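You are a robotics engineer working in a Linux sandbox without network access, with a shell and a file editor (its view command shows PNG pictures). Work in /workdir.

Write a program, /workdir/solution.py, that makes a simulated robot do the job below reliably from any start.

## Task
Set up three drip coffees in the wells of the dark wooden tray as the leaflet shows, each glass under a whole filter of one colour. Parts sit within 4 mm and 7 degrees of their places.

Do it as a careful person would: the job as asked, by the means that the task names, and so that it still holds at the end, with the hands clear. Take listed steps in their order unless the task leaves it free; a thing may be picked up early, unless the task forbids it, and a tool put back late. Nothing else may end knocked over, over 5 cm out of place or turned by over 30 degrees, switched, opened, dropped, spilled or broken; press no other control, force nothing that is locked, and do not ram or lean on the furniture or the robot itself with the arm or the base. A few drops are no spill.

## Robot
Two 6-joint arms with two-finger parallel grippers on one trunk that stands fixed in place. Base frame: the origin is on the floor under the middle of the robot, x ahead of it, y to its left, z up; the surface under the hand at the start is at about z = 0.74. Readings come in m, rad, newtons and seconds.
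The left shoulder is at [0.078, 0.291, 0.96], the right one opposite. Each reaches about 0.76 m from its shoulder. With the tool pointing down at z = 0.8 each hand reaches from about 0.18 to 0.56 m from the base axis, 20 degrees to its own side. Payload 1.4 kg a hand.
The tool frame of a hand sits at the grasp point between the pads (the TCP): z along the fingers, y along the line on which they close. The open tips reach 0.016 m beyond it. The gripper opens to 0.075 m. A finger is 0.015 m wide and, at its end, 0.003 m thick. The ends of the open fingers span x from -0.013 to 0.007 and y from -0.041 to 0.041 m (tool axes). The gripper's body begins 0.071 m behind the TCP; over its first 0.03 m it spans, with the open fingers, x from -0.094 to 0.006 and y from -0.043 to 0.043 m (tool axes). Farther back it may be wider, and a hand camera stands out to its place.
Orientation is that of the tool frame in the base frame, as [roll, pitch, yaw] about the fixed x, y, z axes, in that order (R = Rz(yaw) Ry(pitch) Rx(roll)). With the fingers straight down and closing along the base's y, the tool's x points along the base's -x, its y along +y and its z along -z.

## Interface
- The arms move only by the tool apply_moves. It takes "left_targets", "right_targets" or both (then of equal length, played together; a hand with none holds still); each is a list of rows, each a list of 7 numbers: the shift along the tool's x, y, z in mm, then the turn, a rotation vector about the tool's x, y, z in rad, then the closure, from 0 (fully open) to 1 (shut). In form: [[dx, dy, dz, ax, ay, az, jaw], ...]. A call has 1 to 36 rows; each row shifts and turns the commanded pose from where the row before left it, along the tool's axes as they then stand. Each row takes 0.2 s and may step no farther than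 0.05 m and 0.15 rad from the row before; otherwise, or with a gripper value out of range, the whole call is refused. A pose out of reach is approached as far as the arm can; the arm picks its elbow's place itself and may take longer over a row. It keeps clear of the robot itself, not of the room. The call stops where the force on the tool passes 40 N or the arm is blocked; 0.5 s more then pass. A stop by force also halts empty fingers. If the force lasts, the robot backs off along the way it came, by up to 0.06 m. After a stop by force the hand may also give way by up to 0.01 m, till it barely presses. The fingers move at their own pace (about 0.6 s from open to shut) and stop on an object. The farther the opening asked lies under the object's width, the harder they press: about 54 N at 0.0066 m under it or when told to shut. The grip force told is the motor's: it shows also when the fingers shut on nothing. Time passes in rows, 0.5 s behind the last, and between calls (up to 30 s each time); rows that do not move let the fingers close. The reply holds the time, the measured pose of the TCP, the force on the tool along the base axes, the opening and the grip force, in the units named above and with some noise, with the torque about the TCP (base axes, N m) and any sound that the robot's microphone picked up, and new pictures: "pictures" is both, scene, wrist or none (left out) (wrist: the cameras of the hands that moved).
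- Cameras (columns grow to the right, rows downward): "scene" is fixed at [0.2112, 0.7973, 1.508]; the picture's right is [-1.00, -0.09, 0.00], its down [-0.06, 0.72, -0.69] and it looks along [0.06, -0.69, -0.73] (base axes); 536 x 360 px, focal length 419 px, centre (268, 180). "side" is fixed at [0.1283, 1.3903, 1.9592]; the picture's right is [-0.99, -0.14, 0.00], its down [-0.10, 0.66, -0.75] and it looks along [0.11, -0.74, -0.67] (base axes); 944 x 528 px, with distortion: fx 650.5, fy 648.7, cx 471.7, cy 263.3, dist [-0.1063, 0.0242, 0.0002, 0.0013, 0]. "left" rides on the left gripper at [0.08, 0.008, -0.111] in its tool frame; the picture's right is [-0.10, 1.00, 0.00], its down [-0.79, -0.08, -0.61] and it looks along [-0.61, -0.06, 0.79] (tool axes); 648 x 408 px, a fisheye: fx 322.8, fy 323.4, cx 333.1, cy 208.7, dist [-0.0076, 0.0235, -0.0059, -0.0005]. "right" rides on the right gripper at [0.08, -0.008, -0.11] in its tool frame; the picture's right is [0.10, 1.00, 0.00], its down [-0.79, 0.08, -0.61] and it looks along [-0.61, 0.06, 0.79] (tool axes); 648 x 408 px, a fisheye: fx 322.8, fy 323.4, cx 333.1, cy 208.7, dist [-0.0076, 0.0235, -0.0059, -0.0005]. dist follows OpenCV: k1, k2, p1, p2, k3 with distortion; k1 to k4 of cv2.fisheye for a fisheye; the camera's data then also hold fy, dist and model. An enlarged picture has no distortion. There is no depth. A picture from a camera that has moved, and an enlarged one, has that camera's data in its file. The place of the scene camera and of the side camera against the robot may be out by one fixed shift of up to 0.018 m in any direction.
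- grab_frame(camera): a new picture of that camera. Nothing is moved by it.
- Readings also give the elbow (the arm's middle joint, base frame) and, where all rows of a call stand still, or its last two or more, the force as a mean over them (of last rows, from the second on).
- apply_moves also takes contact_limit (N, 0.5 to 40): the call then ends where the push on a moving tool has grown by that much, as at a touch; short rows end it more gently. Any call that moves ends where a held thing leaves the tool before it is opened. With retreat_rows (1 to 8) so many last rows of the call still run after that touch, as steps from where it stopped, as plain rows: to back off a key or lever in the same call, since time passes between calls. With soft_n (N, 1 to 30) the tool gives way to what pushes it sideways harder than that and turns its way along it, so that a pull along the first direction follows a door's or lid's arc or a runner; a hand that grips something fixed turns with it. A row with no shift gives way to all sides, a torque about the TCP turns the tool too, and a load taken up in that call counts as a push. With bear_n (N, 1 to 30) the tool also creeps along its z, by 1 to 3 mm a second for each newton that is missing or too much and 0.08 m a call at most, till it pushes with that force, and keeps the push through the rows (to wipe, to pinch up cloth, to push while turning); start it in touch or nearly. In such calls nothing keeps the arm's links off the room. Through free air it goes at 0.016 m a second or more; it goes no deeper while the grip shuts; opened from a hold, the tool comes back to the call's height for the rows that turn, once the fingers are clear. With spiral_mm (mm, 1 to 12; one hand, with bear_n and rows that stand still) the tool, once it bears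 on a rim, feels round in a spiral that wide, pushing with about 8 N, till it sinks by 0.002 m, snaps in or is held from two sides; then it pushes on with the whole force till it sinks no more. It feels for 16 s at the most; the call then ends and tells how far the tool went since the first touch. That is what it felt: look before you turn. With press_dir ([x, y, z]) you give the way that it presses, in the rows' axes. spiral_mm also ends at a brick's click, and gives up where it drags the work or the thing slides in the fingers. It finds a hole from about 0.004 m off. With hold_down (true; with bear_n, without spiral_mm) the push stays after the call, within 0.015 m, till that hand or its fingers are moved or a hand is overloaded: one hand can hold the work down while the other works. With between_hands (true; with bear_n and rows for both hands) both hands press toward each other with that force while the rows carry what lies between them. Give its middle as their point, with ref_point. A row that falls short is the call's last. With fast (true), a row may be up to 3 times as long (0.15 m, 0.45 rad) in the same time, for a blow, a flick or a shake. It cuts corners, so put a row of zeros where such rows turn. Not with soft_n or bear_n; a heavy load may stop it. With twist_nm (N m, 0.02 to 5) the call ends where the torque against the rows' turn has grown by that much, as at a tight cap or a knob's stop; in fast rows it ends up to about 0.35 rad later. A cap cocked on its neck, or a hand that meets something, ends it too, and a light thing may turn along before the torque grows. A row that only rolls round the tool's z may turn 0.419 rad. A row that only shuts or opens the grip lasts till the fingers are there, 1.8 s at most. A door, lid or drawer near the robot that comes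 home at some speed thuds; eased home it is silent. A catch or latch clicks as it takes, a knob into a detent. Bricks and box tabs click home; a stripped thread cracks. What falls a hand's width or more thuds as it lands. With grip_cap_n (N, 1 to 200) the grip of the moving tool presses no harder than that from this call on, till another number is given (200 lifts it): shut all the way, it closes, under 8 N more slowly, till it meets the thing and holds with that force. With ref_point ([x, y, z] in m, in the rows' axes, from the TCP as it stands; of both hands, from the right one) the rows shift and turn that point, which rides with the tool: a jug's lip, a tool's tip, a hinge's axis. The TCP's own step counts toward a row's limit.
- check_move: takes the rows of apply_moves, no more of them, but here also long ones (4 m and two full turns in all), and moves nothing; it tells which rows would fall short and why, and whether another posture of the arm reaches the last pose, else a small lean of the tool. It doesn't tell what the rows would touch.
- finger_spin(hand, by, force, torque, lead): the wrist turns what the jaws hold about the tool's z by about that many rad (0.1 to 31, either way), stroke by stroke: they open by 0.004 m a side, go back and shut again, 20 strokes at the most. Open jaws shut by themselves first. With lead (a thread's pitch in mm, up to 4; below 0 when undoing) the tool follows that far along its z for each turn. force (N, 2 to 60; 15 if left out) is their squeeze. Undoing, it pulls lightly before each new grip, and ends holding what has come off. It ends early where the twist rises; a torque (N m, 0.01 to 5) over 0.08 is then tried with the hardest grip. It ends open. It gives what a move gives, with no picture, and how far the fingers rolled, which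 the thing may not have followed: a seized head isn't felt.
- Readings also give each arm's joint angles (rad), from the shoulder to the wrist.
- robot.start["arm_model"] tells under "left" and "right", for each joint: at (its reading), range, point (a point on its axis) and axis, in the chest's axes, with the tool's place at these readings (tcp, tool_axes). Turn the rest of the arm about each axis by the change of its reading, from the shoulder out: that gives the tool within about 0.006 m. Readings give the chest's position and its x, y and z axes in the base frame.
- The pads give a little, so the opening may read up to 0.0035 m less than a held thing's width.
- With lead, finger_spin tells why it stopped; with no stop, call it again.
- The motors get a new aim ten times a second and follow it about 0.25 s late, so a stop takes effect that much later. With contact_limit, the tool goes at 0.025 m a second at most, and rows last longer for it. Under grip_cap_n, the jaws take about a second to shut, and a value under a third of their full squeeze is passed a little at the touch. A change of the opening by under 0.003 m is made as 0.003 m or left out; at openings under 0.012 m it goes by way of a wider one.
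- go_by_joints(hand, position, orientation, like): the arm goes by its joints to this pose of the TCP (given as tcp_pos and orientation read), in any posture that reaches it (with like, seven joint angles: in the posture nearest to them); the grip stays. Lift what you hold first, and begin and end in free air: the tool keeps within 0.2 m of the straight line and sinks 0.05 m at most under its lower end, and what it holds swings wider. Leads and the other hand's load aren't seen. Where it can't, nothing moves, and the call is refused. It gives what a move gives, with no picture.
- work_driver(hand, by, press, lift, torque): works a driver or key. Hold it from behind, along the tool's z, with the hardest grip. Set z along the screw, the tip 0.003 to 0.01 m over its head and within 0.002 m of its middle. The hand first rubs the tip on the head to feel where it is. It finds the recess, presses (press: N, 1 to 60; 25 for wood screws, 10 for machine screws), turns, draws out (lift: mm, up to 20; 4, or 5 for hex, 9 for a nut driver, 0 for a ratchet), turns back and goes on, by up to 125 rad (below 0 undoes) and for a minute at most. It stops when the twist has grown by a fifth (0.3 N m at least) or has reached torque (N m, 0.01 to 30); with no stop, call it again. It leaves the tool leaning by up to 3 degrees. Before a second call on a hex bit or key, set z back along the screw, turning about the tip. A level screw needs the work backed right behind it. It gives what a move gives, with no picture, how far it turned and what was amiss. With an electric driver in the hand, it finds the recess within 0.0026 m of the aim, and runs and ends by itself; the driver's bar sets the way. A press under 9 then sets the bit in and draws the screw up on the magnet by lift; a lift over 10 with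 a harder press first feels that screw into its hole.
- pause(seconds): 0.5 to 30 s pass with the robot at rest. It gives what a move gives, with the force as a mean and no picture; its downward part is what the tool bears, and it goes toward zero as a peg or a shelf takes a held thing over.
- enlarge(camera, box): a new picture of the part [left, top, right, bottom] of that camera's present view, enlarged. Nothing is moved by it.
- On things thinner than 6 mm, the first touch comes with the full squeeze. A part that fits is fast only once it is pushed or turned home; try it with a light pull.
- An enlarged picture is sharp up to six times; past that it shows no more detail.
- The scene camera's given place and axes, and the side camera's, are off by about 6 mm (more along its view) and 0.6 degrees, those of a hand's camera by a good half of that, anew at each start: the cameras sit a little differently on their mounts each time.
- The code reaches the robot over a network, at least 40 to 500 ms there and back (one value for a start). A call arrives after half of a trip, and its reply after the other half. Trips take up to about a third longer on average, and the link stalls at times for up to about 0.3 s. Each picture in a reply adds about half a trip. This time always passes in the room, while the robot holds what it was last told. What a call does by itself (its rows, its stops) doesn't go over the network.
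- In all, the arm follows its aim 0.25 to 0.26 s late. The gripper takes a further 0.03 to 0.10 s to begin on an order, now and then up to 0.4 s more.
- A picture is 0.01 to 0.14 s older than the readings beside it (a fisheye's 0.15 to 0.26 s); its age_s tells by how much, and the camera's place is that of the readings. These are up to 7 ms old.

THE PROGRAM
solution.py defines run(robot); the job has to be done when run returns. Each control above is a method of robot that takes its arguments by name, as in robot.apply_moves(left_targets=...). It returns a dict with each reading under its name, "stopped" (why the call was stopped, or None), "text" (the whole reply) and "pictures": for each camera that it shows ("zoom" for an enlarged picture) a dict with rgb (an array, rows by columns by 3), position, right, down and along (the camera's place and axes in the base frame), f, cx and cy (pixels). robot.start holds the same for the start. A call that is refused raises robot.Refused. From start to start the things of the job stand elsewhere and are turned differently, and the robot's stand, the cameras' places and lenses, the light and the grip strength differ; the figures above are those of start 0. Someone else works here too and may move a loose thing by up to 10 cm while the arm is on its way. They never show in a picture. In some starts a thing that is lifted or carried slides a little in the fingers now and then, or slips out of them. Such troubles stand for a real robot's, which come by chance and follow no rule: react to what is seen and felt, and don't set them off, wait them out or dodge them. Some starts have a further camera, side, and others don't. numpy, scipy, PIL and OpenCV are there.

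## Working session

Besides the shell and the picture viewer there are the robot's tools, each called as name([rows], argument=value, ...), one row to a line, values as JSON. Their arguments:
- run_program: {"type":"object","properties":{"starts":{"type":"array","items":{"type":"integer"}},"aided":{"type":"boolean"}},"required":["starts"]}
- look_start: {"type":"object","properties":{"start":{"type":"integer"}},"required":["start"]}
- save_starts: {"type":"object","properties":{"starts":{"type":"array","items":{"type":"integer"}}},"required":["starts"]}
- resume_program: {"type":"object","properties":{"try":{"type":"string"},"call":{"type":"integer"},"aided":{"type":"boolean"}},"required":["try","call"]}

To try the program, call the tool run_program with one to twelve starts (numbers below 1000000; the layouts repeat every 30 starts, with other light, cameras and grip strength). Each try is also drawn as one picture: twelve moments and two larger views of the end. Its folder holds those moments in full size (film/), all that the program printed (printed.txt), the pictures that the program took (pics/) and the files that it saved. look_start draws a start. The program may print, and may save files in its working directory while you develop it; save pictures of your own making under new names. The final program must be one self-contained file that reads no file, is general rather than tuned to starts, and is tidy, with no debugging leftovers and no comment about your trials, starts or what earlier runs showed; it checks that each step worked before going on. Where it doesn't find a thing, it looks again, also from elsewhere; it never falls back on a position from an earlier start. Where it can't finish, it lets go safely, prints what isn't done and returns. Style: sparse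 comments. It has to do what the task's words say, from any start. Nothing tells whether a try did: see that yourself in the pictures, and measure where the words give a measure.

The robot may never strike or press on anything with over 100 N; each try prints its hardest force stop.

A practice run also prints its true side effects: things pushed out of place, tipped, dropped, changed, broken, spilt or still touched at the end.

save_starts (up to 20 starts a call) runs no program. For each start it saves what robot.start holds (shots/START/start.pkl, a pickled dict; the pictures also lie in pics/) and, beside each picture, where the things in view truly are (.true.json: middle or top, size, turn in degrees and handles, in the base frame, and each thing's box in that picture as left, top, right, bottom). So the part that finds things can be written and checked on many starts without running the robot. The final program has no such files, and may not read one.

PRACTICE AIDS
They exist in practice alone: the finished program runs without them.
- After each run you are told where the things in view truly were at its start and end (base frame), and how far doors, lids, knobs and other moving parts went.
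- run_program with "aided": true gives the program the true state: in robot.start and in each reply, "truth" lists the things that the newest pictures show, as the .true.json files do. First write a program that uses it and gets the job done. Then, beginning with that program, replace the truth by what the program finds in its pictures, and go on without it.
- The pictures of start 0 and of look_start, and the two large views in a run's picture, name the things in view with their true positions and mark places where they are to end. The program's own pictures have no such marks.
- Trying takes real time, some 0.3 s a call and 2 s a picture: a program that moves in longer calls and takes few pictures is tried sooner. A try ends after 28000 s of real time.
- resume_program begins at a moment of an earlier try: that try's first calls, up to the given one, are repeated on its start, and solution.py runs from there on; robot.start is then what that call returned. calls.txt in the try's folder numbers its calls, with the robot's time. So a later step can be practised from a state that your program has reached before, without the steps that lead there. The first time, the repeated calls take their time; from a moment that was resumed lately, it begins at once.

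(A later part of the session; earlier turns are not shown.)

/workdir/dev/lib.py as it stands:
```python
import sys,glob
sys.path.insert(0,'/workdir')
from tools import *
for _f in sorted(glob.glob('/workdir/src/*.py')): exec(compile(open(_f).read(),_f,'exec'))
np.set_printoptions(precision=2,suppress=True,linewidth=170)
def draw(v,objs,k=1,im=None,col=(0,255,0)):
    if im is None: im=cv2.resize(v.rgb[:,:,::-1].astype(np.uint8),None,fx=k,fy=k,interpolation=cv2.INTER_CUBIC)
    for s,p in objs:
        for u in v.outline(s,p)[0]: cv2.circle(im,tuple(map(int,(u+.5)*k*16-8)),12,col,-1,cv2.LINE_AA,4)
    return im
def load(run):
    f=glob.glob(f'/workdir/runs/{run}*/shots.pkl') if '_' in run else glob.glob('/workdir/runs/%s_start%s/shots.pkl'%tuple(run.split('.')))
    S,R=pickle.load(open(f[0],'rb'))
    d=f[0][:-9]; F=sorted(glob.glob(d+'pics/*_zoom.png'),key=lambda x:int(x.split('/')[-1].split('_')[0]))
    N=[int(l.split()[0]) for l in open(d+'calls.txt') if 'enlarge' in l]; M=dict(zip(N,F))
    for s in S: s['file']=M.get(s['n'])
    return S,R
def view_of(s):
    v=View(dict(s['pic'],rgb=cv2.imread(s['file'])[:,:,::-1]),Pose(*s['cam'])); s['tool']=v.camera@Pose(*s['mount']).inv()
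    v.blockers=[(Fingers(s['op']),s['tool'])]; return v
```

run_program(starts=[1293,1294,1295,1299,1270,1273,1276,1279,1280,1283,1284,1288], aided=true)

```text
start 1293: the program ran to its end; ended at 1182 s after 939 calls; force stops 0; side effects: none; picture: runs/051_start1293/film.png
truly, at the start (base frame, m): coffee tray middle [0.523, -0.031, 0.749], turned -86.0 degrees; coffee glass middle [0.376, 0.156, 0.779], turned -75.0 degrees; red filter plate middle [0.514, 0.357, 0.772], turned -89.0 degrees; red filter chamber middle [0.544, -0.303, 0.768], turned 176.0 degrees; red filter press middle [0.682, -0.02, 0.756], turned -71.0 degrees; red filter lid middle [0.408, -0.433, 0.754], turned 102.0 degrees; coffee glass middle [0.639, 0.245, 0.779], turned 153.0 degrees; gold filter plate middle [0.634, 0.359, 0.772], turned -89.0 degrees; gold filter chamber middle [0.359, -0.292, 0.768], turned 88.0 degrees; gold filter press middle [0.376, -0.08, 0.756], turned -172.0 degrees; gold filter lid middle [0.793, -0.374, 0.754], turned -131.0 degrees; coffee glass middle [0.381, 0.057, 0.779], turned 68.0 degrees; blue filter plate middle [0.394, 0.355, 0.772], turned -89.0 degrees; blue filter chamber middle [0.505, -0.449, 0.768], turned -80.0 degrees; blue filter press middle [0.684, -0.143, 0.756], turned -118.0 degrees; blue filter lid middle [0.45, -0.295, 0.754], turned -77.0 degrees
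truly, at the end (base frame, m): coffee tray middle [0.523, -0.031, 0.749], turned -86.0 degrees; coffee glass middle [0.515, 0.084, 0.79], turned -76.0 degrees; red filter plate middle [0.515, 0.084, 0.831], turned -121.0 degrees; red filter chamber middle [0.515, 0.084, 0.859], turned -143.0 degrees; red filter press middle [0.515, 0.084, 0.869], turned -45.0 degrees; red filter lid middle [0.514, 0.085, 0.895], turned 164.0 degrees; coffee glass middle [0.524, -0.032, 0.79], turned 123.0 degrees; gold filter plate middle [0.525, -0.031, 0.831], turned -130.0 degrees; gold filter chamber middle [0.524, -0.031, 0.859], turned 117.0 degrees; gold filter press middle [0.525, -0.031, 0.869], turned -177.0 degrees; gold filter lid middle [0.525, -0.03, 0.895], turned -61.0 degrees; coffee glass middle [0.532, -0.146, 0.79], turned 38.0 degrees; blue filter plate middle [0.531, -0.146, 0.831], turned -142.0 degrees; blue filter chamber middle [0.531, -0.146, 0.859], turned -43.0 degrees; blue filter press middle [0.53, -0.145, 0.869], turned -103.0 degrees; blue filter lid middle [0.53, -0.145, 0.895], turned -59.0 degrees
The three coffees are set up.
VERDICT ok worst 2.2
calls 938 sim 1181.8 real 946

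start 1294: the program ran to its end; ended at 1114 s after 959 calls; force stops 0; side effects: none; picture: runs/051_start1294/film.png
truly, at the start (base frame, m): coffee tray middle [0.525, -0.032, 0.749], turned -89.0 degrees; coffee glass middle [0.36, 0.237, 0.779], turned -52.0 degrees; red filter plate middle [0.515, 0.344, 0.772], turned -97.0 degrees; red filter chamber middle [0.656, -0.082, 0.768], turned -141.0 degrees; red filter press middle [0.371, -0.091, 0.756], turned -141.0 degrees; red filter lid middle [0.495, -0.446, 0.754], turned 109.0 degrees; coffee glass middle [0.524, 0.232, 0.779], turned -83.0 degrees; gold filter plate middle [0.634, 0.328, 0.772], turned -97.0 degrees; gold filter chamber middle [0.386, -0.405, 0.768], turned -143.0 degrees; gold filter press middle [0.418, -0.252, 0.756], turned -81.0 degrees; gold filter lid middle [0.695, -0.376, 0.754], turned -47.0 degrees; coffee glass middle [0.642, 0.121, 0.779], turned 14.0 degrees; blue filter plate middle [0.396, 0.359, 0.772], turned -97.0 degrees; blue filter chamber middle [0.443, -0.577, 0.768], turned -171.0 degrees; blue filter press middle [0.41, 0.104, 0.756], turned -72.0 degrees; blue filter lid middle [0.512, -0.278, 0.754], turned 138.0 degrees
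truly, at the end (base frame, m): coffee tray middle [0.525, -0.032, 0.749], turned -89.0 degrees; coffee glass middle [0.524, -0.032, 0.79], turned -77.0 degrees; red filter plate middle [0.522, 0.083, 0.831], turned -128.0 degrees; red filter chamber middle [0.521, 0.084, 0.859], turned -149.0 degrees; red filter press middle [0.521, 0.084, 0.869], turned -114.0 degrees; red filter lid middle [0.521, 0.083, 0.895], turned 167.0 degrees; coffee glass middle [0.523, 0.082, 0.79], turned -104.0 degrees; gold filter plate middle [0.524, -0.031, 0.831], turned -135.0 degrees; gold filter chamber middle [0.524, -0.03, 0.859], turned -96.0 degrees; gold filter press middle [0.524, -0.03, 0.869], turned -58.0 degrees; gold filter lid middle [0.525, -0.03, 0.895], turned -10.0 degrees; coffee glass middle [0.529, -0.147, 0.79], turned -33.0 degrees; blue filter plate middle [0.53, -0.146, 0.831], turned -163.0 degrees; blue filter chamber middle [0.529, -0.146, 0.859], turned -117.0 degrees; blue filter press middle [0.529, -0.145, 0.869], turned -103.0 degrees; blue filter lid middle [0.528, -0.146, 0.895], turned 154.0 degrees
The three coffees are set up.
VERDICT ok worst 3.2
calls 958 sim 1114.2 real 932

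start 1295: the program ran to its end; ended at 1110 s after 957 calls; force stops 0; side effects: none; picture: runs/051_start1295/film.png
truly, at the start (base frame, m): coffee tray middle [0.541, 0.14, 0.749], turned -89.0 degrees; coffee glass middle [0.412, 0.218, 0.779], turned -132.0 degrees; red filter plate middle [0.533, 0.519, 0.772], turned -93.0 degrees; red filter chamber middle [0.677, 0.094, 0.768], turned -71.0 degrees; red filter press middle [0.427, 0.118, 0.756], turned -59.0 degrees; red filter lid middle [0.465, -0.235, 0.754], turned 65.0 degrees; coffee glass middle [0.535, 0.399, 0.779], turned 143.0 degrees; gold filter plate middle [0.653, 0.513, 0.772], turned -93.0 degrees; gold filter chamber middle [0.393, 0.003, 0.768], turned 5.0 degrees; gold filter press middle [0.436, -0.136, 0.756], turned 66.0 degrees; gold filter lid middle [0.572, -0.283, 0.754], turned 125.0 degrees; coffee glass middle [0.677, 0.412, 0.779], turned 154.0 degrees; blue filter plate middle [0.413, 0.524, 0.772], turned -93.0 degrees; blue filter chamber middle [0.541, -0.12, 0.768], turned -82.0 degrees; blue filter press middle [0.407, 0.396, 0.756], turned -19.0 degrees; blue filter lid middle [0.631, -0.186, 0.754], turned -1.0 degrees
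truly, at the end (base frame, m): coffee tray middle [0.541, 0.14, 0.749], turned -89.0 degrees; coffee glass middle [0.54, 0.14, 0.79], turned -137.0 degrees; red filter plate middle [0.537, 0.255, 0.831], turned -123.0 degrees; red filter chamber middle [0.538, 0.255, 0.859], turned 22.0 degrees; red filter press middle [0.538, 0.256, 0.869], turned -15.0 degrees; red filter lid middle [0.537, 0.256, 0.895], turned 123.0 degrees; coffee glass middle [0.537, 0.255, 0.79], turned 126.0 degrees; gold filter plate middle [0.54, 0.139, 0.831], turned -132.0 degrees; gold filter chamber middle [0.54, 0.14, 0.859], turned 25.0 degrees; gold filter press middle [0.541, 0.14, 0.869], turned 97.0 degrees; gold filter lid middle [0.541, 0.141, 0.895], turned 175.0 degrees; coffee glass middle [0.543, 0.024, 0.79], turned 114.0 degrees; blue filter plate middle [0.542, 0.024, 0.831], turned -154.0 degrees; blue filter chamber middle [0.542, 0.024, 0.859], turned -68.0 degrees; blue filter press middle [0.542, 0.025, 0.869], turned -64.0 degrees; blue filter lid middle [0.541, 0.025, 0.895], turned 23.0 degrees
The three coffees are set up.
VERDICT ok worst 2.2
calls 956 sim 1109.3 real 918

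start 1299: the program ran to its end; ended at 1732 s after 1058 calls; force stops 0; side effects: none; picture: runs/051_start1299/film.png
truly, at the start (base frame, m): coffee tray middle [0.513, 0.028, 0.749], turned 69.0 degrees; coffee glass middle [0.313, 0.278, 0.779], turned 175.0 degrees; red filter plate middle [0.561, 0.43, 0.772], turned -81.0 degrees; red filter chamber middle [0.411, -0.345, 0.768], turned 120.0 degrees; red filter press middle [0.331, -0.051, 0.756], turned 137.0 degrees; red filter lid middle [0.549, -0.222, 0.754], turned 31.0 degrees; coffee glass middle [0.413, 0.306, 0.779], turned 80.0 degrees; gold filter plate middle [0.679, 0.449, 0.772], turned -81.0 degrees; gold filter chamber middle [0.435, -0.217, 0.768], turned -164.0 degrees; gold filter press middle [0.341, -0.213, 0.756], turned 163.0 degrees; gold filter lid middle [0.48, -0.453, 0.754], turned 30.0 degrees; coffee glass middle [0.576, 0.323, 0.779], turned -25.0 degrees; blue filter plate middle [0.443, 0.411, 0.772], turned -81.0 degrees; blue filter chamber middle [0.692, -0.271, 0.768], turned -46.0 degrees; blue filter press middle [0.332, 0.107, 0.756], turned -76.0 degrees; blue filter lid middle [0.593, -0.491, 0.754], turned -145.0 degrees
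truly, at the end (base frame, m): coffee tray middle [0.513, 0.028, 0.749], turned 69.0 degrees; coffee glass middle [0.471, -0.079, 0.79], turned -178.0 degrees; red filter plate middle [0.554, 0.135, 0.831], turned -116.0 degrees; red filter chamber middle [0.553, 0.136, 0.859], turned -160.0 degrees; red filter press middle [0.552, 0.137, 0.869], turned 172.0 degrees; red filter lid middle [0.553, 0.136, 0.895], turned 86.0 degrees; coffee glass middle [0.554, 0.134, 0.79], turned 60.0 degrees; gold filter plate middle [0.512, 0.028, 0.831], turned -121.0 degrees; gold filter chamber middle [0.482, -0.185, 0.769], turned -92.0 degrees; gold filter press middle [0.341, -0.213, 0.756], turned 163.0 degrees; gold filter lid middle [0.48, -0.453, 0.754], turned 30.0 degrees; coffee glass middle [0.513, 0.028, 0.79], turned -59.0 degrees; blue filter plate middle [0.471, -0.08, 0.831], turned -141.0 degrees; blue filter chamber middle [0.47, -0.081, 0.859], turned -20.0 degrees; blue filter press middle [0.47, -0.081, 0.869], turned -105.0 degrees; blue filter lid middle [0.469, -0.08, 0.895], turned -96.0 degrees
Trouble: the right arm stopped: stopped in row 4 (right hand): the held thing left the tool; the commanded pose is now the measured one
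Trouble: the gold chamber has left the fingers
Trouble: the right arm stopped: stopped in row 7 (right hand): the held thing left the tool; the commanded pose is now the measured one
Trouble: the gold chamber has left the fingers
Trouble: the right arm stopped: stopped in row 8 (right hand): the held thing left the tool; the commanded pose is now the measured one
Trouble: the red chamber has left the fingers
Not in place: gold chamber, gold press, gold lid
VERDICT ['gold chamber d215 t88 z0.739', 'gold press d296 t0 z0.740', 'gold lid d482 t0 z0.740'] worst 482.1
calls 1057 sim 1731.6 real 1135

start 1270: the program ran to its end; ended at 1205 s after 858 calls; force stops 0; side effects: none; picture: runs/051_start1270/film.png
truly, at the start (base frame, m): coffee tray middle [0.533, -0.019, 0.749], turned 98.0 degrees; coffee glass middle [0.367, 0.071, 0.779], turned -85.0 degrees; red filter plate middle [0.498, 0.393, 0.772], turned -98.0 degrees; red filter chamber middle [0.661, -0.324, 0.768], turned 8.0 degrees; red filter press middle [0.405, -0.139, 0.756], turned 67.0 degrees; red filter lid middle [0.305, -0.295, 0.754], turned -159.0 degrees; coffee glass middle [0.367, 0.188, 0.779], turned -100.0 degrees; gold filter plate middle [0.617, 0.377, 0.772], turned -98.0 degrees; gold filter chamber middle [0.268, -0.198, 0.768], turned -156.0 degrees; gold filter press middle [0.357, -0.017, 0.756], turned 164.0 degrees; gold filter lid middle [0.478, -0.465, 0.754], turned 167.0 degrees; coffee glass middle [0.526, 0.242, 0.779], turned -2.0 degrees; blue filter plate middle [0.379, 0.409, 0.772], turned -98.0 degrees; blue filter chamber middle [0.352, -0.415, 0.768], turned -23.0 degrees; blue filter press middle [0.271, 0.05, 0.756], turned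 147.0 degrees; blue filter lid middle [0.473, -0.294, 0.754], turned -95.0 degrees
truly, at the end (base frame, m): coffee tray middle [0.533, -0.019, 0.749], turned 98.0 degrees; coffee glass middle [0.549, -0.134, 0.79], turned -121.0 degrees; red filter plate middle [0.518, 0.095, 0.831], turned -135.0 degrees; red filter chamber middle [0.518, 0.096, 0.859], turned 51.0 degrees; red filter press middle [0.518, 0.097, 0.869], turned 95.0 degrees; red filter lid middle [0.517, 0.097, 0.895], turned -115.0 degrees; coffee glass middle [0.535, -0.018, 0.79], turned -127.0 degrees; gold filter plate middle [0.534, -0.019, 0.831], turned -136.0 degrees; gold filter chamber middle [0.534, -0.018, 0.859], turned -111.0 degrees; gold filter press middle [0.534, -0.019, 0.869], turned 151.0 degrees; gold filter lid middle [0.534, -0.018, 0.895], turned -141.0 degrees; coffee glass middle [0.518, 0.094, 0.79], turned -17.0 degrees; blue filter plate middle [0.549, -0.133, 0.831], turned 175.0 degrees; blue filter chamber middle [0.549, -0.132, 0.859], turned 18.0 degrees; blue filter press middle [0.549, -0.133, 0.869], turned 95.0 degrees; blue filter lid middle [0.548, -0.132, 0.895], turned -78.0 degrees
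The three coffees are set up.
VERDICT ok worst 2.3
calls 857 sim 1204.3 real 921

start 1273: the program ran to its end; ended at 937 s after 793 calls; force stops 0; side effects: none; picture: runs/051_start1273/film.png
truly, at the start (base frame, m): coffee tray middle [0.382, -0.02, 0.749], turned -88.0 degrees; coffee glass middle [0.237, 0.315, 0.779], turned 70.0 degrees; red filter plate middle [0.475, 0.399, 0.772], turned -92.0 degrees; red filter chamber middle [0.506, -0.122, 0.768], turned 0.0 degrees; red filter press middle [0.261, 0.048, 0.756], turned -102.0 degrees; red filter lid middle [0.28, -0.472, 0.754], turned -162.0 degrees; coffee glass middle [0.253, 0.171, 0.779], turned -99.0 degrees; gold filter plate middle [0.595, 0.395, 0.772], turned -92.0 degrees; gold filter chamber middle [0.206, -0.261, 0.768], turned 160.0 degrees; gold filter press middle [0.458, -0.28, 0.756], turned 94.0 degrees; gold filter lid middle [0.434, -0.361, 0.754], turned 88.0 degrees; coffee glass middle [0.503, 0.189, 0.779], turned -94.0 degrees; blue filter plate middle [0.355, 0.402, 0.772], turned -92.0 degrees; blue filter chamber middle [0.303, -0.307, 0.768], turned 23.0 degrees; blue filter press middle [0.498, 0.038, 0.756], turned 38.0 degrees; blue filter lid middle [0.554, -0.376, 0.754], turned -92.0 degrees
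truly, at the end (base frame, m): coffee tray middle [0.382, -0.02, 0.749], turned -88.0 degrees; coffee glass middle [0.385, -0.136, 0.79], turned -80.0 degrees; red filter plate middle [0.379, 0.096, 0.831], turned -137.0 degrees; red filter chamber middle [0.378, 0.096, 0.859], turned -40.0 degrees; red filter press middle [0.379, 0.096, 0.869], turned -61.0 degrees; red filter lid middle [0.378, 0.095, 0.895], turned -40.0 degrees; coffee glass middle [0.378, 0.096, 0.79], turned -98.0 degrees; gold filter plate middle [0.382, -0.02, 0.831], turned -146.0 degrees; gold filter chamber middle [0.381, -0.019, 0.859], turned -128.0 degrees; gold filter press middle [0.381, -0.02, 0.869], turned 132.0 degrees; gold filter lid middle [0.382, -0.018, 0.895], turned 138.0 degrees; coffee glass middle [0.382, -0.021, 0.79], turned -136.0 degrees; blue filter plate middle [0.385, -0.137, 0.831], turned -164.0 degrees; blue filter chamber middle [0.387, -0.137, 0.859], turned 51.0 degrees; blue filter press middle [0.386, -0.136, 0.869], turned -7.0 degrees; blue filter lid middle [0.387, -0.136, 0.895], turned -68.0 degrees
The three coffees are set up.
VERDICT ok worst 2.3
calls 792 sim 936.8 real 857

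start 1276: the program ran to its end; ended at 1217 s after 895 calls; force stops 0; side effects: none; picture: runs/051_start1276/film.png
truly, at the start (base frame, m): coffee tray middle [0.396, 0.042, 0.749], turned -93.0 degrees; coffee glass middle [0.237, 0.305, 0.779], turned 173.0 degrees; red filter plate middle [0.359, 0.431, 0.772], turned -106.0 degrees; red filter chamber middle [0.4, -0.262, 0.768], turned 111.0 degrees; red filter press middle [0.241, -0.001, 0.756], turned -132.0 degrees; red filter lid middle [0.227, -0.32, 0.754], turned 121.0 degrees; coffee glass middle [0.53, 0.274, 0.779], turned 62.0 degrees; gold filter plate middle [0.474, 0.398, 0.772], turned -106.0 degrees; gold filter chamber middle [0.216, -0.22, 0.768], turned 102.0 degrees; gold filter press middle [0.227, 0.215, 0.756], turned -50.0 degrees; gold filter lid middle [0.358, -0.35, 0.754], turned -79.0 degrees; coffee glass middle [0.531, 0.053, 0.779], turned 61.0 degrees; blue filter plate middle [0.243, 0.463, 0.772], turned -106.0 degrees; blue filter chamber middle [0.222, -0.477, 0.768], turned 21.0 degrees; blue filter press middle [0.359, 0.278, 0.756], turned 104.0 degrees; blue filter lid middle [0.501, -0.308, 0.754], turned 128.0 degrees
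truly, at the end (base frame, m): coffee tray middle [0.396, 0.042, 0.749], turned -93.0 degrees; coffee glass middle [0.39, -0.074, 0.79], turned 86.0 degrees; red filter plate middle [0.402, 0.157, 0.831], turned -152.0 degrees; red filter chamber middle [0.402, 0.158, 0.859], turned 158.0 degrees; red filter press middle [0.401, 0.158, 0.869], turned -95.0 degrees; red filter lid middle [0.402, 0.159, 0.895], turned 127.0 degrees; coffee glass middle [0.402, 0.156, 0.79], turned 42.0 degrees; gold filter plate middle [0.397, 0.041, 0.831], turned -157.0 degrees; gold filter chamber middle [0.397, 0.042, 0.859], turned 155.0 degrees; gold filter press middle [0.397, 0.041, 0.869], turned -119.0 degrees; gold filter lid middle [0.397, 0.043, 0.895], turned -24.0 degrees; coffee glass middle [0.396, 0.041, 0.79], turned 28.0 degrees; blue filter plate middle [0.389, -0.073, 0.831], turned 128.0 degrees; blue filter chamber middle [0.387, -0.073, 0.859], turned 59.0 degrees; blue filter press middle [0.388, -0.074, 0.869], turned 59.0 degrees; blue filter lid middle [0.388, -0.074, 0.895], turned 164.0 degrees
Trouble: the right arm stopped: it cannot go there
The three coffees are set up.
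VERDICT ok worst 3.0
calls 894 sim 1216.4 real 972

start 1279: the program ran to its end; ended at 1058 s after 895 calls; force stops 0; side effects: none; picture: runs/051_start1279/film.png
truly, at the start (base frame, m): coffee tray middle [0.37, -0.037, 0.749], turned -90.0 degrees; coffee glass middle [0.201, 0.218, 0.779], turned 22.0 degrees; red filter plate middle [0.47, 0.329, 0.772], turned -95.0 degrees; red filter chamber middle [0.587, -0.326, 0.768], turned -23.0 degrees; red filter press middle [0.222, -0.064, 0.756], turned -109.0 degrees; red filter lid middle [0.209, -0.526, 0.754], turned -5.0 degrees; coffee glass middle [0.392, 0.216, 0.779], turned -99.0 degrees; gold filter plate middle [0.589, 0.319, 0.772], turned -95.0 degrees; gold filter chamber middle [0.338, -0.457, 0.768], turned 53.0 degrees; gold filter press middle [0.216, -0.163, 0.756], turned -71.0 degrees; gold filter lid middle [0.257, -0.245, 0.754], turned 6.0 degrees; coffee glass middle [0.511, 0.096, 0.779], turned 125.0 degrees; blue filter plate middle [0.35, 0.34, 0.772], turned -95.0 degrees; blue filter chamber middle [0.252, -0.347, 0.768], turned 74.0 degrees; blue filter press middle [0.181, 0.119, 0.756], turned -53.0 degrees; blue filter lid middle [0.375, -0.341, 0.754], turned 74.0 degrees
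truly, at the end (base frame, m): coffee tray middle [0.37, -0.037, 0.749], turned -90.0 degrees; coffee glass middle [0.37, -0.151, 0.79], turned -28.0 degrees; red filter plate middle [0.37, 0.078, 0.831], turned -135.0 degrees; red filter chamber middle [0.37, 0.078, 0.859], turned 30.0 degrees; red filter press middle [0.371, 0.078, 0.869], turned -113.0 degrees; red filter lid middle [0.37, 0.079, 0.895], turned 136.0 degrees; coffee glass middle [0.371, 0.079, 0.79], turned -121.0 degrees; gold filter plate middle [0.37, -0.037, 0.831], turned -144.0 degrees; gold filter chamber middle [0.37, -0.036, 0.859], turned 124.0 degrees; gold filter press middle [0.371, -0.035, 0.869], turned -49.0 degrees; gold filter lid middle [0.37, -0.035, 0.895], turned -26.0 degrees; coffee glass middle [0.369, -0.037, 0.79], turned 79.0 degrees; blue filter plate middle [0.369, -0.152, 0.831], turned -158.0 degrees; blue filter chamber middle [0.37, -0.152, 0.859], turned 80.0 degrees; blue filter press middle [0.37, -0.151, 0.869], turned -95.0 degrees; blue filter lid middle [0.371, -0.152, 0.895], turned 106.0 degrees
The three coffees are set up.
VERDICT ok worst 2.2
calls 894 sim 1058.0 real 917

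start 1280: the program ran to its end; ended at 1059 s after 876 calls; force stops 0; side effects: none; picture: runs/051_start1280/film.png
truly, at the start (base frame, m): coffee tray middle [0.489, 0.041, 0.749], turned -91.0 degrees; coffee glass middle [0.289, 0.287, 0.779], turned -33.0 degrees; red filter plate middle [0.532, 0.433, 0.772], turned -81.0 degrees; red filter chamber middle [0.505, -0.347, 0.768], turned 177.0 degrees; red filter press middle [0.375, 0.085, 0.756], turned 122.0 degrees; red filter lid middle [0.469, -0.215, 0.754], turned -17.0 degrees; coffee glass middle [0.354, 0.561, 0.779], turned -93.0 degrees; gold filter plate middle [0.651, 0.452, 0.772], turned -81.0 degrees; gold filter chamber middle [0.608, -0.122, 0.768], turned -32.0 degrees; gold filter press middle [0.338, -0.058, 0.756], turned 93.0 degrees; gold filter lid middle [0.395, -0.41, 0.754], turned 38.0 degrees; coffee glass middle [0.554, 0.292, 0.779], turned 98.0 degrees; blue filter plate middle [0.414, 0.415, 0.772], turned -81.0 degrees; blue filter chamber middle [0.721, -0.289, 0.768], turned 13.0 degrees; blue filter press middle [0.46, 0.287, 0.756], turned 51.0 degrees; blue filter lid middle [0.578, -0.242, 0.754], turned 102.0 degrees
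truly, at the end (base frame, m): coffee tray middle [0.489, 0.041, 0.749], turned -91.0 degrees; coffee glass middle [0.486, -0.075, 0.79], turned -15.0 degrees; red filter plate middle [0.492, 0.155, 0.831], turned -116.0 degrees; red filter chamber middle [0.491, 0.156, 0.859], turned -129.0 degrees; red filter press middle [0.491, 0.156, 0.869], turned 126.0 degrees; red filter lid middle [0.491, 0.157, 0.895], turned 49.0 degrees; coffee glass middle [0.488, 0.04, 0.79], turned -167.0 degrees; gold filter plate middle [0.489, 0.041, 0.831], turned -120.0 degrees; gold filter chamber middle [0.49, 0.04, 0.859], turned -10.0 degrees; gold filter press middle [0.49, 0.041, 0.869], turned 113.0 degrees; gold filter lid middle [0.49, 0.041, 0.895], turned 96.0 degrees; coffee glass middle [0.492, 0.154, 0.79], turned 80.0 degrees; blue filter plate middle [0.485, -0.074, 0.831], turned -141.0 degrees; blue filter chamber middle [0.487, -0.075, 0.859], turned 67.0 degrees; blue filter press middle [0.487, -0.075, 0.869], turned 11.0 degrees; blue filter lid middle [0.486, -0.075, 0.895], turned 135.0 degrees
The three coffees are set up.
VERDICT ok worst 2.2
calls 875 sim 1059.0 real 894

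start 1283: the program ran to its end; ended at 1298 s after 1019 calls; force stops 0; side effects: none; picture: runs/051_start1283/film.png
truly, at the start (base frame, m): coffee tray middle [0.536, 0.061, 0.749], turned -88.0 degrees; coffee glass middle [0.692, 0.15, 0.779], turned -36.0 degrees; red filter plate middle [0.581, 0.481, 0.772], turned -77.0 degrees; red filter chamber middle [0.676, 0.037, 0.768], turned 98.0 degrees; red filter press middle [0.4, -0.021, 0.756], turned 116.0 degrees; red filter lid middle [0.42, -0.436, 0.754], turned -34.0 degrees; coffee glass middle [0.506, 0.313, 0.779], turned 5.0 degrees; gold filter plate middle [0.699, 0.507, 0.772], turned -77.0 degrees; gold filter chamber middle [0.509, -0.232, 0.768], turned -100.0 degrees; gold filter press middle [0.424, -0.114, 0.756], turned -163.0 degrees; gold filter lid middle [0.622, -0.317, 0.754], turned 6.0 degrees; coffee glass middle [0.661, 0.367, 0.779], turned 158.0 degrees; blue filter plate middle [0.464, 0.455, 0.772], turned -77.0 degrees; blue filter chamber middle [0.664, -0.063, 0.768], turned 147.0 degrees; blue filter press middle [0.403, 0.273, 0.756], turned -151.0 degrees; blue filter lid middle [0.403, -0.251, 0.754], turned 128.0 degrees
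truly, at the end (base frame, m): coffee tray middle [0.536, 0.061, 0.749], turned -88.0 degrees; coffee glass middle [0.54, -0.053, 0.79], turned -59.0 degrees; red filter plate middle [0.532, 0.176, 0.831], turned -111.0 degrees; red filter chamber middle [0.532, 0.176, 0.859], turned 175.0 degrees; red filter press middle [0.532, 0.177, 0.869], turned 145.0 degrees; red filter lid middle [0.531, 0.177, 0.895], turned 43.0 degrees; coffee glass middle [0.532, 0.176, 0.79], turned -12.0 degrees; gold filter plate middle [0.538, 0.061, 0.831], turned -82.0 degrees; gold filter chamber middle [0.538, 0.062, 0.859], turned -70.0 degrees; gold filter press middle [0.538, 0.063, 0.869], turned -141.0 degrees; gold filter lid middle [0.537, 0.062, 0.895], turned 45.0 degrees; coffee glass middle [0.537, 0.061, 0.79], turned 129.0 degrees; blue filter plate middle [0.54, -0.054, 0.831], turned -136.0 degrees; blue filter chamber middle [0.541, -0.054, 0.859], turned 175.0 degrees; blue filter press middle [0.54, -0.054, 0.869], turned 177.0 degrees; blue filter lid middle [0.541, -0.054, 0.895], turned 148.0 degrees
The three coffees are set up.
VERDICT ok worst 2.8
calls 1018 sim 1297.2 real 1015

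start 1284: the program ran to its end; ended at 1362 s after 1140 calls; force stops 0; side effects: none; picture: runs/051_start1284/film.png
truly, at the start (base frame, m): coffee tray middle [0.53, 0.05, 0.749], turned -90.0 degrees; coffee glass middle [0.451, 0.337, 0.779], turned -157.0 degrees; red filter plate middle [0.524, 0.444, 0.772], turned -98.0 degrees; red filter chamber middle [0.648, -0.11, 0.768], turned 103.0 degrees; red filter press middle [0.698, 0.135, 0.756], turned -55.0 degrees; red filter lid middle [0.391, -0.292, 0.754], turned -138.0 degrees; coffee glass middle [0.379, 0.177, 0.779], turned 129.0 degrees; gold filter plate middle [0.643, 0.427, 0.772], turned -98.0 degrees; gold filter chamber middle [0.438, -0.191, 0.768], turned -34.0 degrees; gold filter press middle [0.414, 0.022, 0.756], turned -6.0 degrees; gold filter lid middle [0.57, -0.211, 0.754], turned 35.0 degrees; coffee glass middle [0.588, 0.305, 0.779], turned 100.0 degrees; blue filter plate middle [0.405, 0.461, 0.772], turned -98.0 degrees; blue filter chamber middle [0.396, -0.429, 0.768], turned -107.0 degrees; blue filter press middle [0.655, 0.001, 0.756], turned -127.0 degrees; blue filter lid middle [0.687, -0.291, 0.754], turned 38.0 degrees
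truly, at the end (base frame, m): coffee tray middle [0.53, 0.05, 0.749], turned -90.0 degrees; coffee glass middle [0.529, -0.066, 0.79], turned 159.0 degrees; red filter plate middle [0.529, 0.164, 0.831], turned -133.0 degrees; red filter chamber middle [0.529, 0.166, 0.859], turned 146.0 degrees; red filter press middle [0.529, 0.165, 0.869], turned 1.0 degrees; red filter lid middle [0.529, 0.166, 0.895], turned -74.0 degrees; coffee glass middle [0.529, 0.05, 0.79], turned 122.0 degrees; gold filter plate middle [0.53, 0.05, 0.831], turned -144.0 degrees; gold filter chamber middle [0.531, 0.051, 0.859], turned -9.0 degrees; gold filter press middle [0.532, 0.051, 0.869], turned 4.0 degrees; gold filter lid middle [0.531, 0.052, 0.895], turned 63.0 degrees; coffee glass middle [0.53, 0.164, 0.79], turned 83.0 degrees; blue filter plate middle [0.529, -0.065, 0.831], turned -161.0 degrees; blue filter chamber middle [0.528, -0.064, 0.859], turned -58.0 degrees; blue filter press middle [0.529, -0.063, 0.869], turned -127.0 degrees; blue filter lid middle [0.528, -0.065, 0.895], turned 64.0 degrees
The three coffees are set up.
VERDICT ok worst 2.2
calls 1139 sim 1362.2 real 1042

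start 1288: the program ran to its end; ended at 1091 s after 895 calls; force stops 0; side effects: none; picture: runs/051_start1288/film.png
truly, at the start (base frame, m): coffee tray middle [0.519, 0.082, 0.749], turned -115.0 degrees; coffee glass middle [0.354, 0.324, 0.779], turned 116.0 degrees; red filter plate middle [0.463, 0.472, 0.772], turned -83.0 degrees; red filter chamber middle [0.62, -0.418, 0.768], turned -131.0 degrees; red filter press middle [0.435, -0.171, 0.756], turned -69.0 degrees; red filter lid middle [0.392, -0.276, 0.754], turned -77.0 degrees; coffee glass middle [0.5, 0.366, 0.779], turned -75.0 degrees; gold filter plate middle [0.583, 0.487, 0.772], turned -83.0 degrees; gold filter chamber middle [0.301, -0.249, 0.768], turned -84.0 degrees; gold filter press middle [0.305, 0.063, 0.756], turned -172.0 degrees; gold filter lid middle [0.551, -0.171, 0.754], turned 60.0 degrees; coffee glass middle [0.618, 0.376, 0.779], turned 135.0 degrees; blue filter plate middle [0.344, 0.458, 0.772], turned -83.0 degrees; blue filter chamber middle [0.484, -0.445, 0.768], turned -63.0 degrees; blue filter press middle [0.34, 0.168, 0.756], turned -8.0 degrees; blue filter lid middle [0.71, -0.304, 0.754], turned 176.0 degrees
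truly, at the end (base frame, m): coffee tray middle [0.519, 0.082, 0.749], turned -115.0 degrees; coffee glass middle [0.519, 0.081, 0.79], turned 86.0 degrees; red filter plate middle [0.567, 0.186, 0.831], turned -123.0 degrees; red filter chamber middle [0.566, 0.187, 0.859], turned -46.0 degrees; red filter press middle [0.568, 0.187, 0.869], turned -31.0 degrees; red filter lid middle [0.566, 0.188, 0.895], turned -12.0 degrees; coffee glass middle [0.567, 0.186, 0.79], turned -96.0 degrees; gold filter plate middle [0.52, 0.081, 0.831], turned -129.0 degrees; gold filter chamber middle [0.52, 0.082, 0.859], turned -43.0 degrees; gold filter press middle [0.52, 0.082, 0.869], turned -143.0 degrees; gold filter lid middle [0.52, 0.082, 0.895], turned 85.0 degrees; coffee glass middle [0.472, -0.023, 0.79], turned 89.0 degrees; blue filter plate middle [0.472, -0.022, 0.831], turned -154.0 degrees; blue filter chamber middle [0.471, -0.023, 0.859], turned -9.0 degrees; blue filter press middle [0.471, -0.023, 0.869], turned -33.0 degrees; blue filter lid middle [0.471, -0.022, 0.895], turned -150.0 degrees
The three coffees are set up.
VERDICT ok worst 2.4
calls 894 sim 1090.7 real 898
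```

View /workdir/runs/051_start1299/film.png

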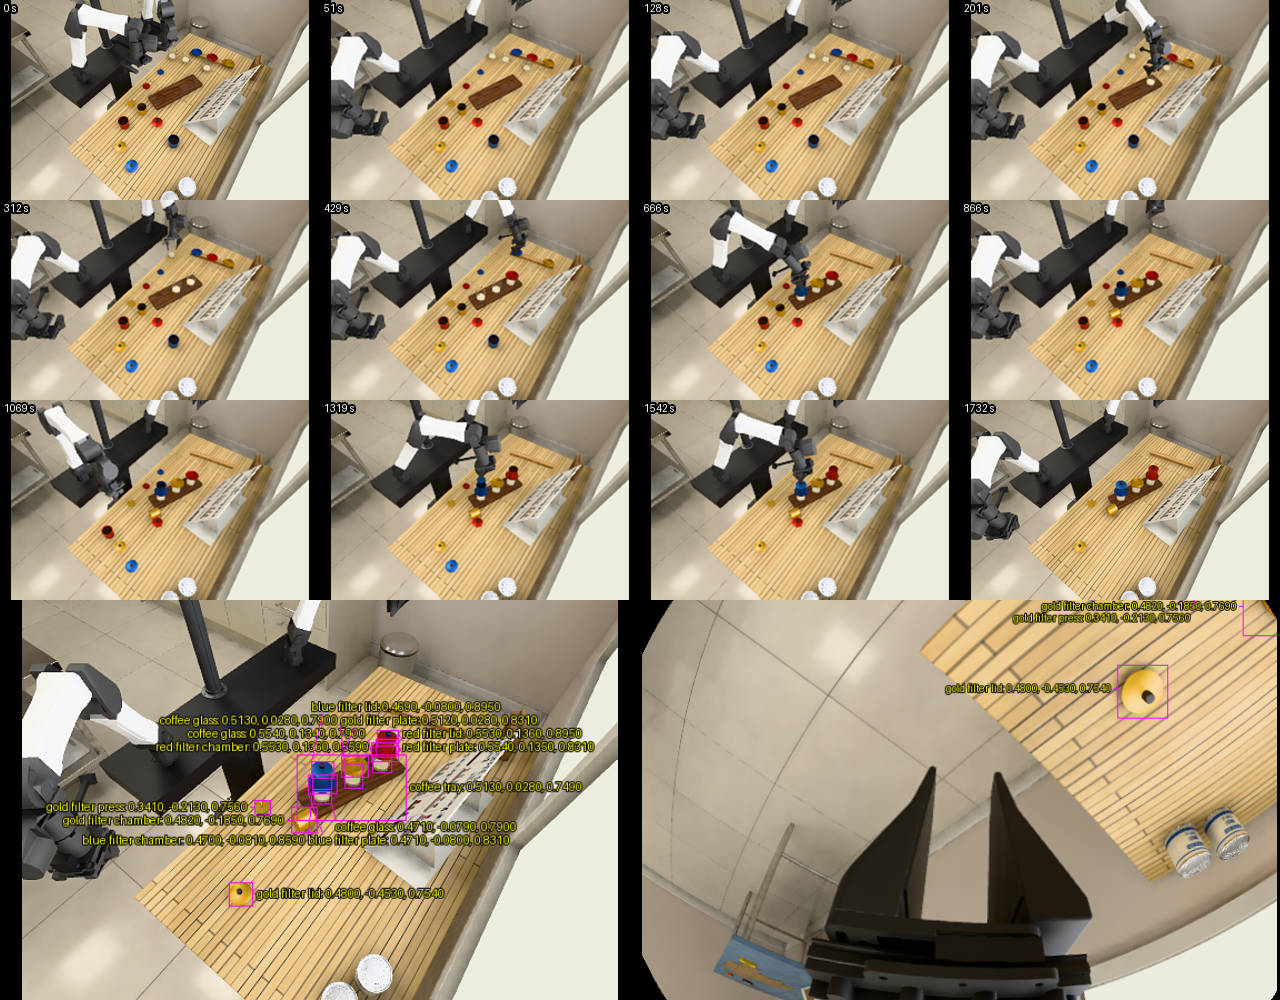

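```bash
cd /workdir && grep -E "PICK|HUNT|hunted|STOPPED|SOUND|TOPPLED" runs/051_start1299/log.txt | sed -n 7,40p | cut -c1-120; cd dev; python3 drops.py 051; cat ../src/c_vision.py
```

```text
 269   408 PICK blue plate left tilt 0.5 cost 0.7 slot 2 spot None
 314   469 PICK gold plate left tilt 0.7 cost 2.1 slot 1 spot None
 354   527 PICK gold chamber right tilt 0.5 cost 0.8 slot 1 spot None
 378   570 STOPPED stopped in row 4 (right hand): the held thing left the tool; the commanded pose is now the measured o
 398   606 HUNT gold chamber
 405   623  hunted 7 ('gold chamber', np.True_, array([ 420.9, -225.4,  740.0]))
 405   623 PICK blue chamber right tilt 0.6 cost 1.6 slot 2 spot None
 449   686 PICK gold chamber right tilt 0.5 cost 1.6 slot 1 spot None
 471   720 STOPPED stopped in row 7 (right hand): the held thing left the tool; the commanded pose is now the measured o
 491   757 HUNT gold chamber
 550   886  hunted 59 ('gold chamber', False, array([ 420.6, -225.4,  740.0]))
 550   886 HUNT gold chamber
 610  1028  hunted 60 ('gold chamber', False, array([ 420.6, -225.4,  740.0]))
 610  1028 PICK red chamber right tilt 0.5 cost 0.5 slot None spot [0.4 0.2 0.7]
 631  1066 STOPPED stopped in row 8 (right hand): the held thing left the tool; the commanded pose is now the measured o
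 631  1066 SOUND heard: thud
 651  1106 HUNT red chamber
 658  1122  hunted 7 ('red chamber', np.True_, array([ 372.1, -436.8,  740.0]))
 658  1122 PICK red chamber right tilt 0.5 cost 0.5 slot None spot [0.4 0.2 0.7]
 706  1195 PICK red chamber left tilt 0.4 cost 0.3 slot 0 spot None
 759  1273 PICK blue press right tilt 0.3 cost 0.0 slot 2 spot None
 839  1386 PICK red press left tilt 0.4 cost 0.4 slot 0 spot None
 894  1470 PICK blue lid right tilt 0.4 cost 0.1 slot 2 spot None
 943  1543 PICK red lid right tilt 0.3 cost 0.6 slot None spot [0.4 0.1 0.7]
 983  1608 PICK red lid left tilt 0.4 cost 0.5 slot 0 spot None
051_start1299 gold chamber tilt 0.5 row 4 from [ 426. -216.] cam az 17 moved [ -5. -10.] 
051_start1299 gold chamber tilt 0.5 row 7 from [ 421. -225.] cam az -19 moved False 
051_start1299 red chamber tilt 0.5 row 8 from [ 401. -345.] cam az -4 moved [-29. -92.] thud


# ---------------------------------------------------------------- pictures

TONES = np.array([[0.2, 0.2, 0.2], [1.2, -1.2, 0.0], [0.0, -1.0, 1.0]], np.float32)


def sample(image, uv):
    uv = uv.astype(np.float32)
    return cv2.remap(image, uv[..., 0], uv[..., 1], cv2.INTER_LINEAR, borderMode=cv2.BORDER_REPLICATE)


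def grain(tones, light, faint):
    """The direction of the edges at each pixel, as the cosine and sine of twice their normal's angle."""
    gx, gy = (cv2.Scharr(tones, -1, *d) / (32 * light[..., None]) for d in ((1, 0), (0, 1)))
    turn = np.dstack([(gx * gx - gy * gy).sum(2), 2 * (gx * gy).sum(2)])
    return (turn / ((gx * gx + gy * gy).sum(2, keepdims=True) + faint ** 2)).astype(np.float32)


def camera_of(picture):
    u, _, v = np.linalg.svd(np.array([picture["right"], picture["down"], picture["along"]]).T)
    return Pose(np.array(picture["position"], float), u @ v)


@dataclass
class Fit:
    """A pose that matches the picture; `grasp` @ (true - pose) is noise of unit size."""
    pose: Pose
    grasp: np.ndarray
    quality: float
    share: float

    @property
    def merit(self):
        return self.quality * self.share


class View:
    """An undistorted picture, its camera, and what stands in the way as (shape, pose)."""

    def __init__(self, picture, camera, blockers=()):
        self.camera, self.blockers = camera, list(blockers)
        self.f, self.centre = picture["f"], np.array([picture["cx"], picture["cy"]]) - 0.5
        self.rgb = cv2.GaussianBlur(picture["rgb"].astype(np.float32), (0, 0), 0.8)
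        self.size = np.array(self.rgb.shape[1::-1])
        self.tones = self.rgb @ TONES.T
        self.light = cv2.GaussianBlur(self.rgb.mean(2), (0, 0), 2) + 20

    def pixels(self, points):
        q = self.camera.into(points)
        return self.centre + self.f * q[..., :2] / np.maximum(q[..., 2:], 1e-3)

    def framed(self, points, margin=5):
        uv = self.pixels(points)
        return (uv > margin).all(-1) & (uv < self.size - 1 - margin).all(-1)

    def shows(self, points):
        shown = self.framed(points)
        for shape, pose in self.blockers:
            if shown.any():
                shown[shown] = ~shape.hides(pose.into(points[shown]), pose.into(self.camera.p))
        return shown

    def outline(self, shape, pose):
        """The edge points in view, their normals, how they move with the pose, and their share of all."""
        local, along = shape.edges(pose.into(self.camera.p))
        points = pose.out(local)
        shown = self.shows(points)
        points, along = points[shown], along[shown] @ pose.R.T
        uv = self.pixels(points)
        normal = unit(self.pixels(points + along * 1e-4) - uv)[:, ::-1] * [1, -1]
        q = self.camera.into(points)
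        shift = (np.c_[normal, -(normal * q[:, :2]).sum(1) / q[:, 2]] * self.f / q[:, 2:]) @ self.camera.R.T
        return uv, normal, np.c_[shift, np.cross(points - pose.p, shift)], shown.mean()

    def steps(self, uv, normal, reach):
        """Place and strength of the colour steps along each normal, on a half-pixel grid."""
        s = np.arange(-reach - 1, reach + 1.25, 0.5)
        at = uv[:, None] + s[:, None] * normal[:, None]
        side = normal[:, None, ::-1] * [1.5, -1.5]
        tones = sum(sample(self.tones, at + k * side) for k in (-1, 0, 1)) / 3
        slope = np.linalg.norm(tones[:, 2:] - tones[:, :-2], axis=2)
        a, b, c = slope[:, :-2], slope[:, 1:-1], slope[:, 2:]
        peak = (b >= a) & (b > c)
        contrast = (b / sample(self.light, at[:, 2:-2])) ** 2
        place = s[2:-2] + peak * 0.25 * (a - c) / np.minimum(a - 2 * b + c, -1e-6)
        return place, peak * contrast / (contrast + 0.035 ** 2)

    def nearest_steps(self, uv, normal, sigma):
        place, strength = self.steps(uv, normal, np.ceil(2.5 * sigma))
        weight = strength * np.exp(-0.5 * (place / sigma) ** 2)
        best = np.arange(len(uv)), weight.argmax(1)
        return place[best], weight[best]

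    def search(self, uv, normal, motion, prior, off):
        """The change of pose, within the prior, that lays most of the outline on colour steps."""
        rng = np.random.default_rng(len(uv))
        reach = int(np.clip(3 * np.sqrt(((motion @ prior) * motion).sum(1).max()), 6, 45))
        strength = self.steps(uv, normal, reach)[1].astype(np.float32)
        stiff = np.linalg.inv(prior)
        tries = np.vstack([np.zeros(6), rng.normal(size=(2000, 6)) @ np.linalg.cholesky(prior).T * 1.3 - off])
        for sigma in np.geomspace(max(reach / 6, 1.5), 0.7, 6):
            near = np.minimum(cv2.GaussianBlur(strength, (0, 1), 2 * sigma) * 5 * sigma, 1.0)
            near = np.pad(near - 0.6 * cv2.blur(near, (int(16 * sigma) | 1, 1)), ((0, 0), (1, 1)))
            cell = np.clip(2 * (tries @ motion.T + reach) + 1.5, 0, near.shape[1] - 1).astype(int)
            strain = (((tries + off) @ stiff) * (tries + off)).sum(1)
            best = tries[np.argsort(0.004 * strain - near[np.arange(len(uv)), cell].mean(1))[:24]]
            scatter = np.linalg.cholesky(np.linalg.inv(motion.T @ motion * 4 / (len(uv) * sigma ** 2) + 4 * stiff))
            tries = np.vstack([best, np.repeat(best, 40, 0) + rng.normal(size=(960, 6)) @ scatter.T])
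        return best[0]

    def fit(self, shape, guess, prior):
        pose = guess
        for sigma in (None, None, 1.2, 1.0, 1.0):
            uv, normal, motion, share = self.outline(shape, pose)
            if len(uv) < 20:
                return None
            if sigma is None:
                pose = pose.moved(self.search(uv, normal, motion, prior, pose - guess))
                continue
            gap, weight = self.nearest_steps(uv, normal, sigma)
            info, stiff = motion.T @ (motion * weight[:, None]), np.linalg.inv(prior)
            loose = 0.05 * stiff
            pose = pose.moved(np.linalg.solve(info + loose, motion.T @ (weight * gap) - loose @ (pose - guess)))
        values, vectors = np.linalg.eigh(info)
        return Fit(pose, (vectors * np.sqrt(np.maximum(values, 0))).T, weight.mean() / shape.plain, share)

    def paint(self, points):
        points = points[self.shows(points)]
        return sample(self.rgb, self.pixels(points)[None])[0] if len(points) > 5 else np.zeros((0, 3))

    @cached_property
    def wood(self):
        """The colour of the table top, which all other colours are measured against."""
        rgb = self.paint(np.mgrid[0.2:0.7:0.013, -0.55:0.55:0.013, TABLE:1].reshape(3, -1).T)
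        rgb = rgb[:max(len(rgb) * 2 // 3, 20)]  # the far part may be behind the leaflet
        return np.median(rgb[rgb.sum(1) >= np.median(rgb.sum(1))], 0) if len(rgb) > 10 else None

    def shades(self, points):
        """Lightness, greenness and blueness at the points in view."""
        rgb = self.paint(points)
        red, green, blue = np.log((rgb + 12) / (self.wood + 12)).T
        return rgb.sum(1) / self.wood.sum(), green - red, blue - red

    @cached_property
    def lone_edges(self):
        """The grain of the picture, less that of stripes like the table's."""
        field = grain(self.tones, self.light, 0.012)
        return cv2.GaussianBlur(field, (0, 0), 1.3) - cv2.GaussianBlur(field, (0, 0), 8)

    def lying_match(self, pose, shifts=np.mgrid[-1:2, -1:2, :1].reshape(3, -1).T * MM):
        """How well a glass on its side matches the picture, for each of these shifts of its pose."""
        eye, arc = pose.into(self.camera.p), ring(0.025, 0, 20)[0]
        arc = arc[arc @ unit(eye * [1, 1, 0]) > 0.01]
        bands = [self.pixels(pose.out(arc + UP * z) + shifts[:, None]) for z in (0.0055, 0.0145, 0.026)]
        foot, milk, wall = (np.log(sample(self.rgb, band)[..., 2] + 12) for band in bands)
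        match = np.clip((milk - np.maximum(foot, wall)) / 0.15, -0.5, 1).mean(1)
        likely = match > 0.3
        if likely.any():
            points, along = (v[::3] for v in LYING.edges(eye))
            u, v = unit(self.pixels(pose.out(points + along * 1e-4)) - self.pixels(pose.out(points))).T
            edges = sample(self.lone_edges, self.pixels(pose.out(points) + shifts[likely, None]))
            match[likely] *= (edges * np.c_[v * v - u * u, -2 * u * v]).sum(2).mean(1)
        return match * likely

    def lying_glasses(self, cell=0.05):
        """Poses at which a glass lying on the table would match the picture; the clearest first."""
        shifts = np.mgrid[-0.5:0.5:26j, -0.5:0.5:26j, 0:1].reshape(3, -1).T * cell
        spots = np.mgrid[0.2:0.8:cell, -0.65:0.66:cell, TABLE + 0.029:1].reshape(3, -1).T
        found = []
        for spot in spots[self.shows(spots) & (np.linalg.norm(spots - self.camera.p, axis=1) < 0.42)]:
            for R in rot(ring(1.0, 0.0, 48)[1] * LYING_LEAN):
                match = self.lying_match(Pose(spot - R @ LYING.middle, R), shifts)
                found.append((match.max(), Pose(spot - R @ LYING.middle + shifts[match.argmax()], R)))
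        return [pose for _, pose in sorted(found, key=lambda entry: -entry[0])]

    def circles(self, level, cell=2 * MM):
        """Level circles as (centre, radius), as they would lie at this height; the clearest first."""
        x, y = np.meshgrid(np.arange(0.08, 0.92, cell), np.arange(-0.72, 0.72, cell), indexing="ij")
        ground = np.dstack([x, y, level + 0 * x])
        seen = self.framed(ground) & (np.linalg.norm(ground - self.camera.p, axis=2) < self.f / 500)
        if seen.sum() < 1000:
            return []
        left, top, width, height = cv2.boundingRect(seen.astype(np.uint8))
        ground, seen = ground[top:top + height, left:left + width], seen[top:top + height, left:left + width]
        uv = self.pixels(ground)
        fields = cv2.split(grain(sample(self.tones, uv), sample(self.light, uv), 0.025) * seen[..., None])
        radii, scores = np.geomspace(0.021, 0.05, 22), []
        for radius in radii / cell:
            v, u = np.mgrid[-27:28, -27:28]
            band = np.exp(-0.5 * ((np.hypot(u, v) - radius) / 0.6) ** 2)
            turn = band / band.sum() * np.exp(2j * np.arctan2(v, u))
            scores.append(sum(cv2.filter2D(f, -1, k, borderType=cv2.BORDER_CONSTANT)
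                              for f, k in zip(fields, (turn.real, turn.imag))))
        scores = np.array(scores)
        peaks = np.argwhere((scores > 0.2) & (scores == maximum_filter(scores, (5, 7, 7))))
        peaks = sorted(map(tuple, peaks), key=lambda peak: -scores[peak])[:24]
        return [(ground[i, j], radii[k]) for k, i, j in peaks]


PATCHES = {  # rings in mm on a part's body, and on what is dark in it
    "glass": ([(8, 20.5), (16, 20.5)], []),
    "plate": ([(36, 8.3), (27, 8), (15, 2)], []),
    "chamber": ([(27.9, 15), (27.9, 30), (27.9, 45), (28, 56.3)], [(8, 56), (16, 56)]),
    "press": ([(12, 2), (19, 2)], []),
    "lid": ([(17, 10), (25, 8.8)], [(3, 28), (7.5, 22)])}
UNCLEAR = "unclear"


def colour_of(view, kind, pose):
    """The colour of a part of this kind at this pose, or None if the picture there is unlike it."""
    def shades(rings):
        points = np.vstack([ring(r * MM, z * MM, 32)[0] for r, z in rings])
        return view.shades(pose.out(points[~behind_turned(SHAPES[kind].body, points, pose.into(view.camera.p))]))

    if view.wood is None:
        return UNCLEAR
    body, core = PATCHES[kind]
    (light, green, blue), inner = shades(body), shades(core or body)[0]
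    if min(len(light), len(inner)) < 6:
        return UNCLEAR
    if kind == "glass":
        return "clear" if np.median(light) > 0.98 and np.median(blue) > 0.03 else None
    if (np.median(light) < 0.2 or kind == "chamber" and np.median(inner) > 0.27
            or kind == "lid" and np.percentile(inner, 20) > 0.7 * np.median(light)):
        return None
    return "blue" if np.mean(blue > 0.35) > 0.3 else "red" if np.mean(green < 0.2 * blue - 0.17) > 0.35 else "gold"


def on_wood(view, kind, pose):
    """Whether the table shows round a part; it does not round a picture on the leaflet."""
    x, y, radius, _ = post(kind, pose)
    points = np.vstack([ring(radius + gap, pose.p[2], 32)[0] for gap in (0.012, 0.024)]) + [x, y, 0]
    light, green, blue = view.shades(points[~SHAPES[kind].hides(pose.into(points), pose.into(view.camera.p))])
    return np.sum((light > 0.5) & (np.abs(green) < 0.15) & (np.abs(blue) < 0.22)) >= 0.3 * len(light)
```

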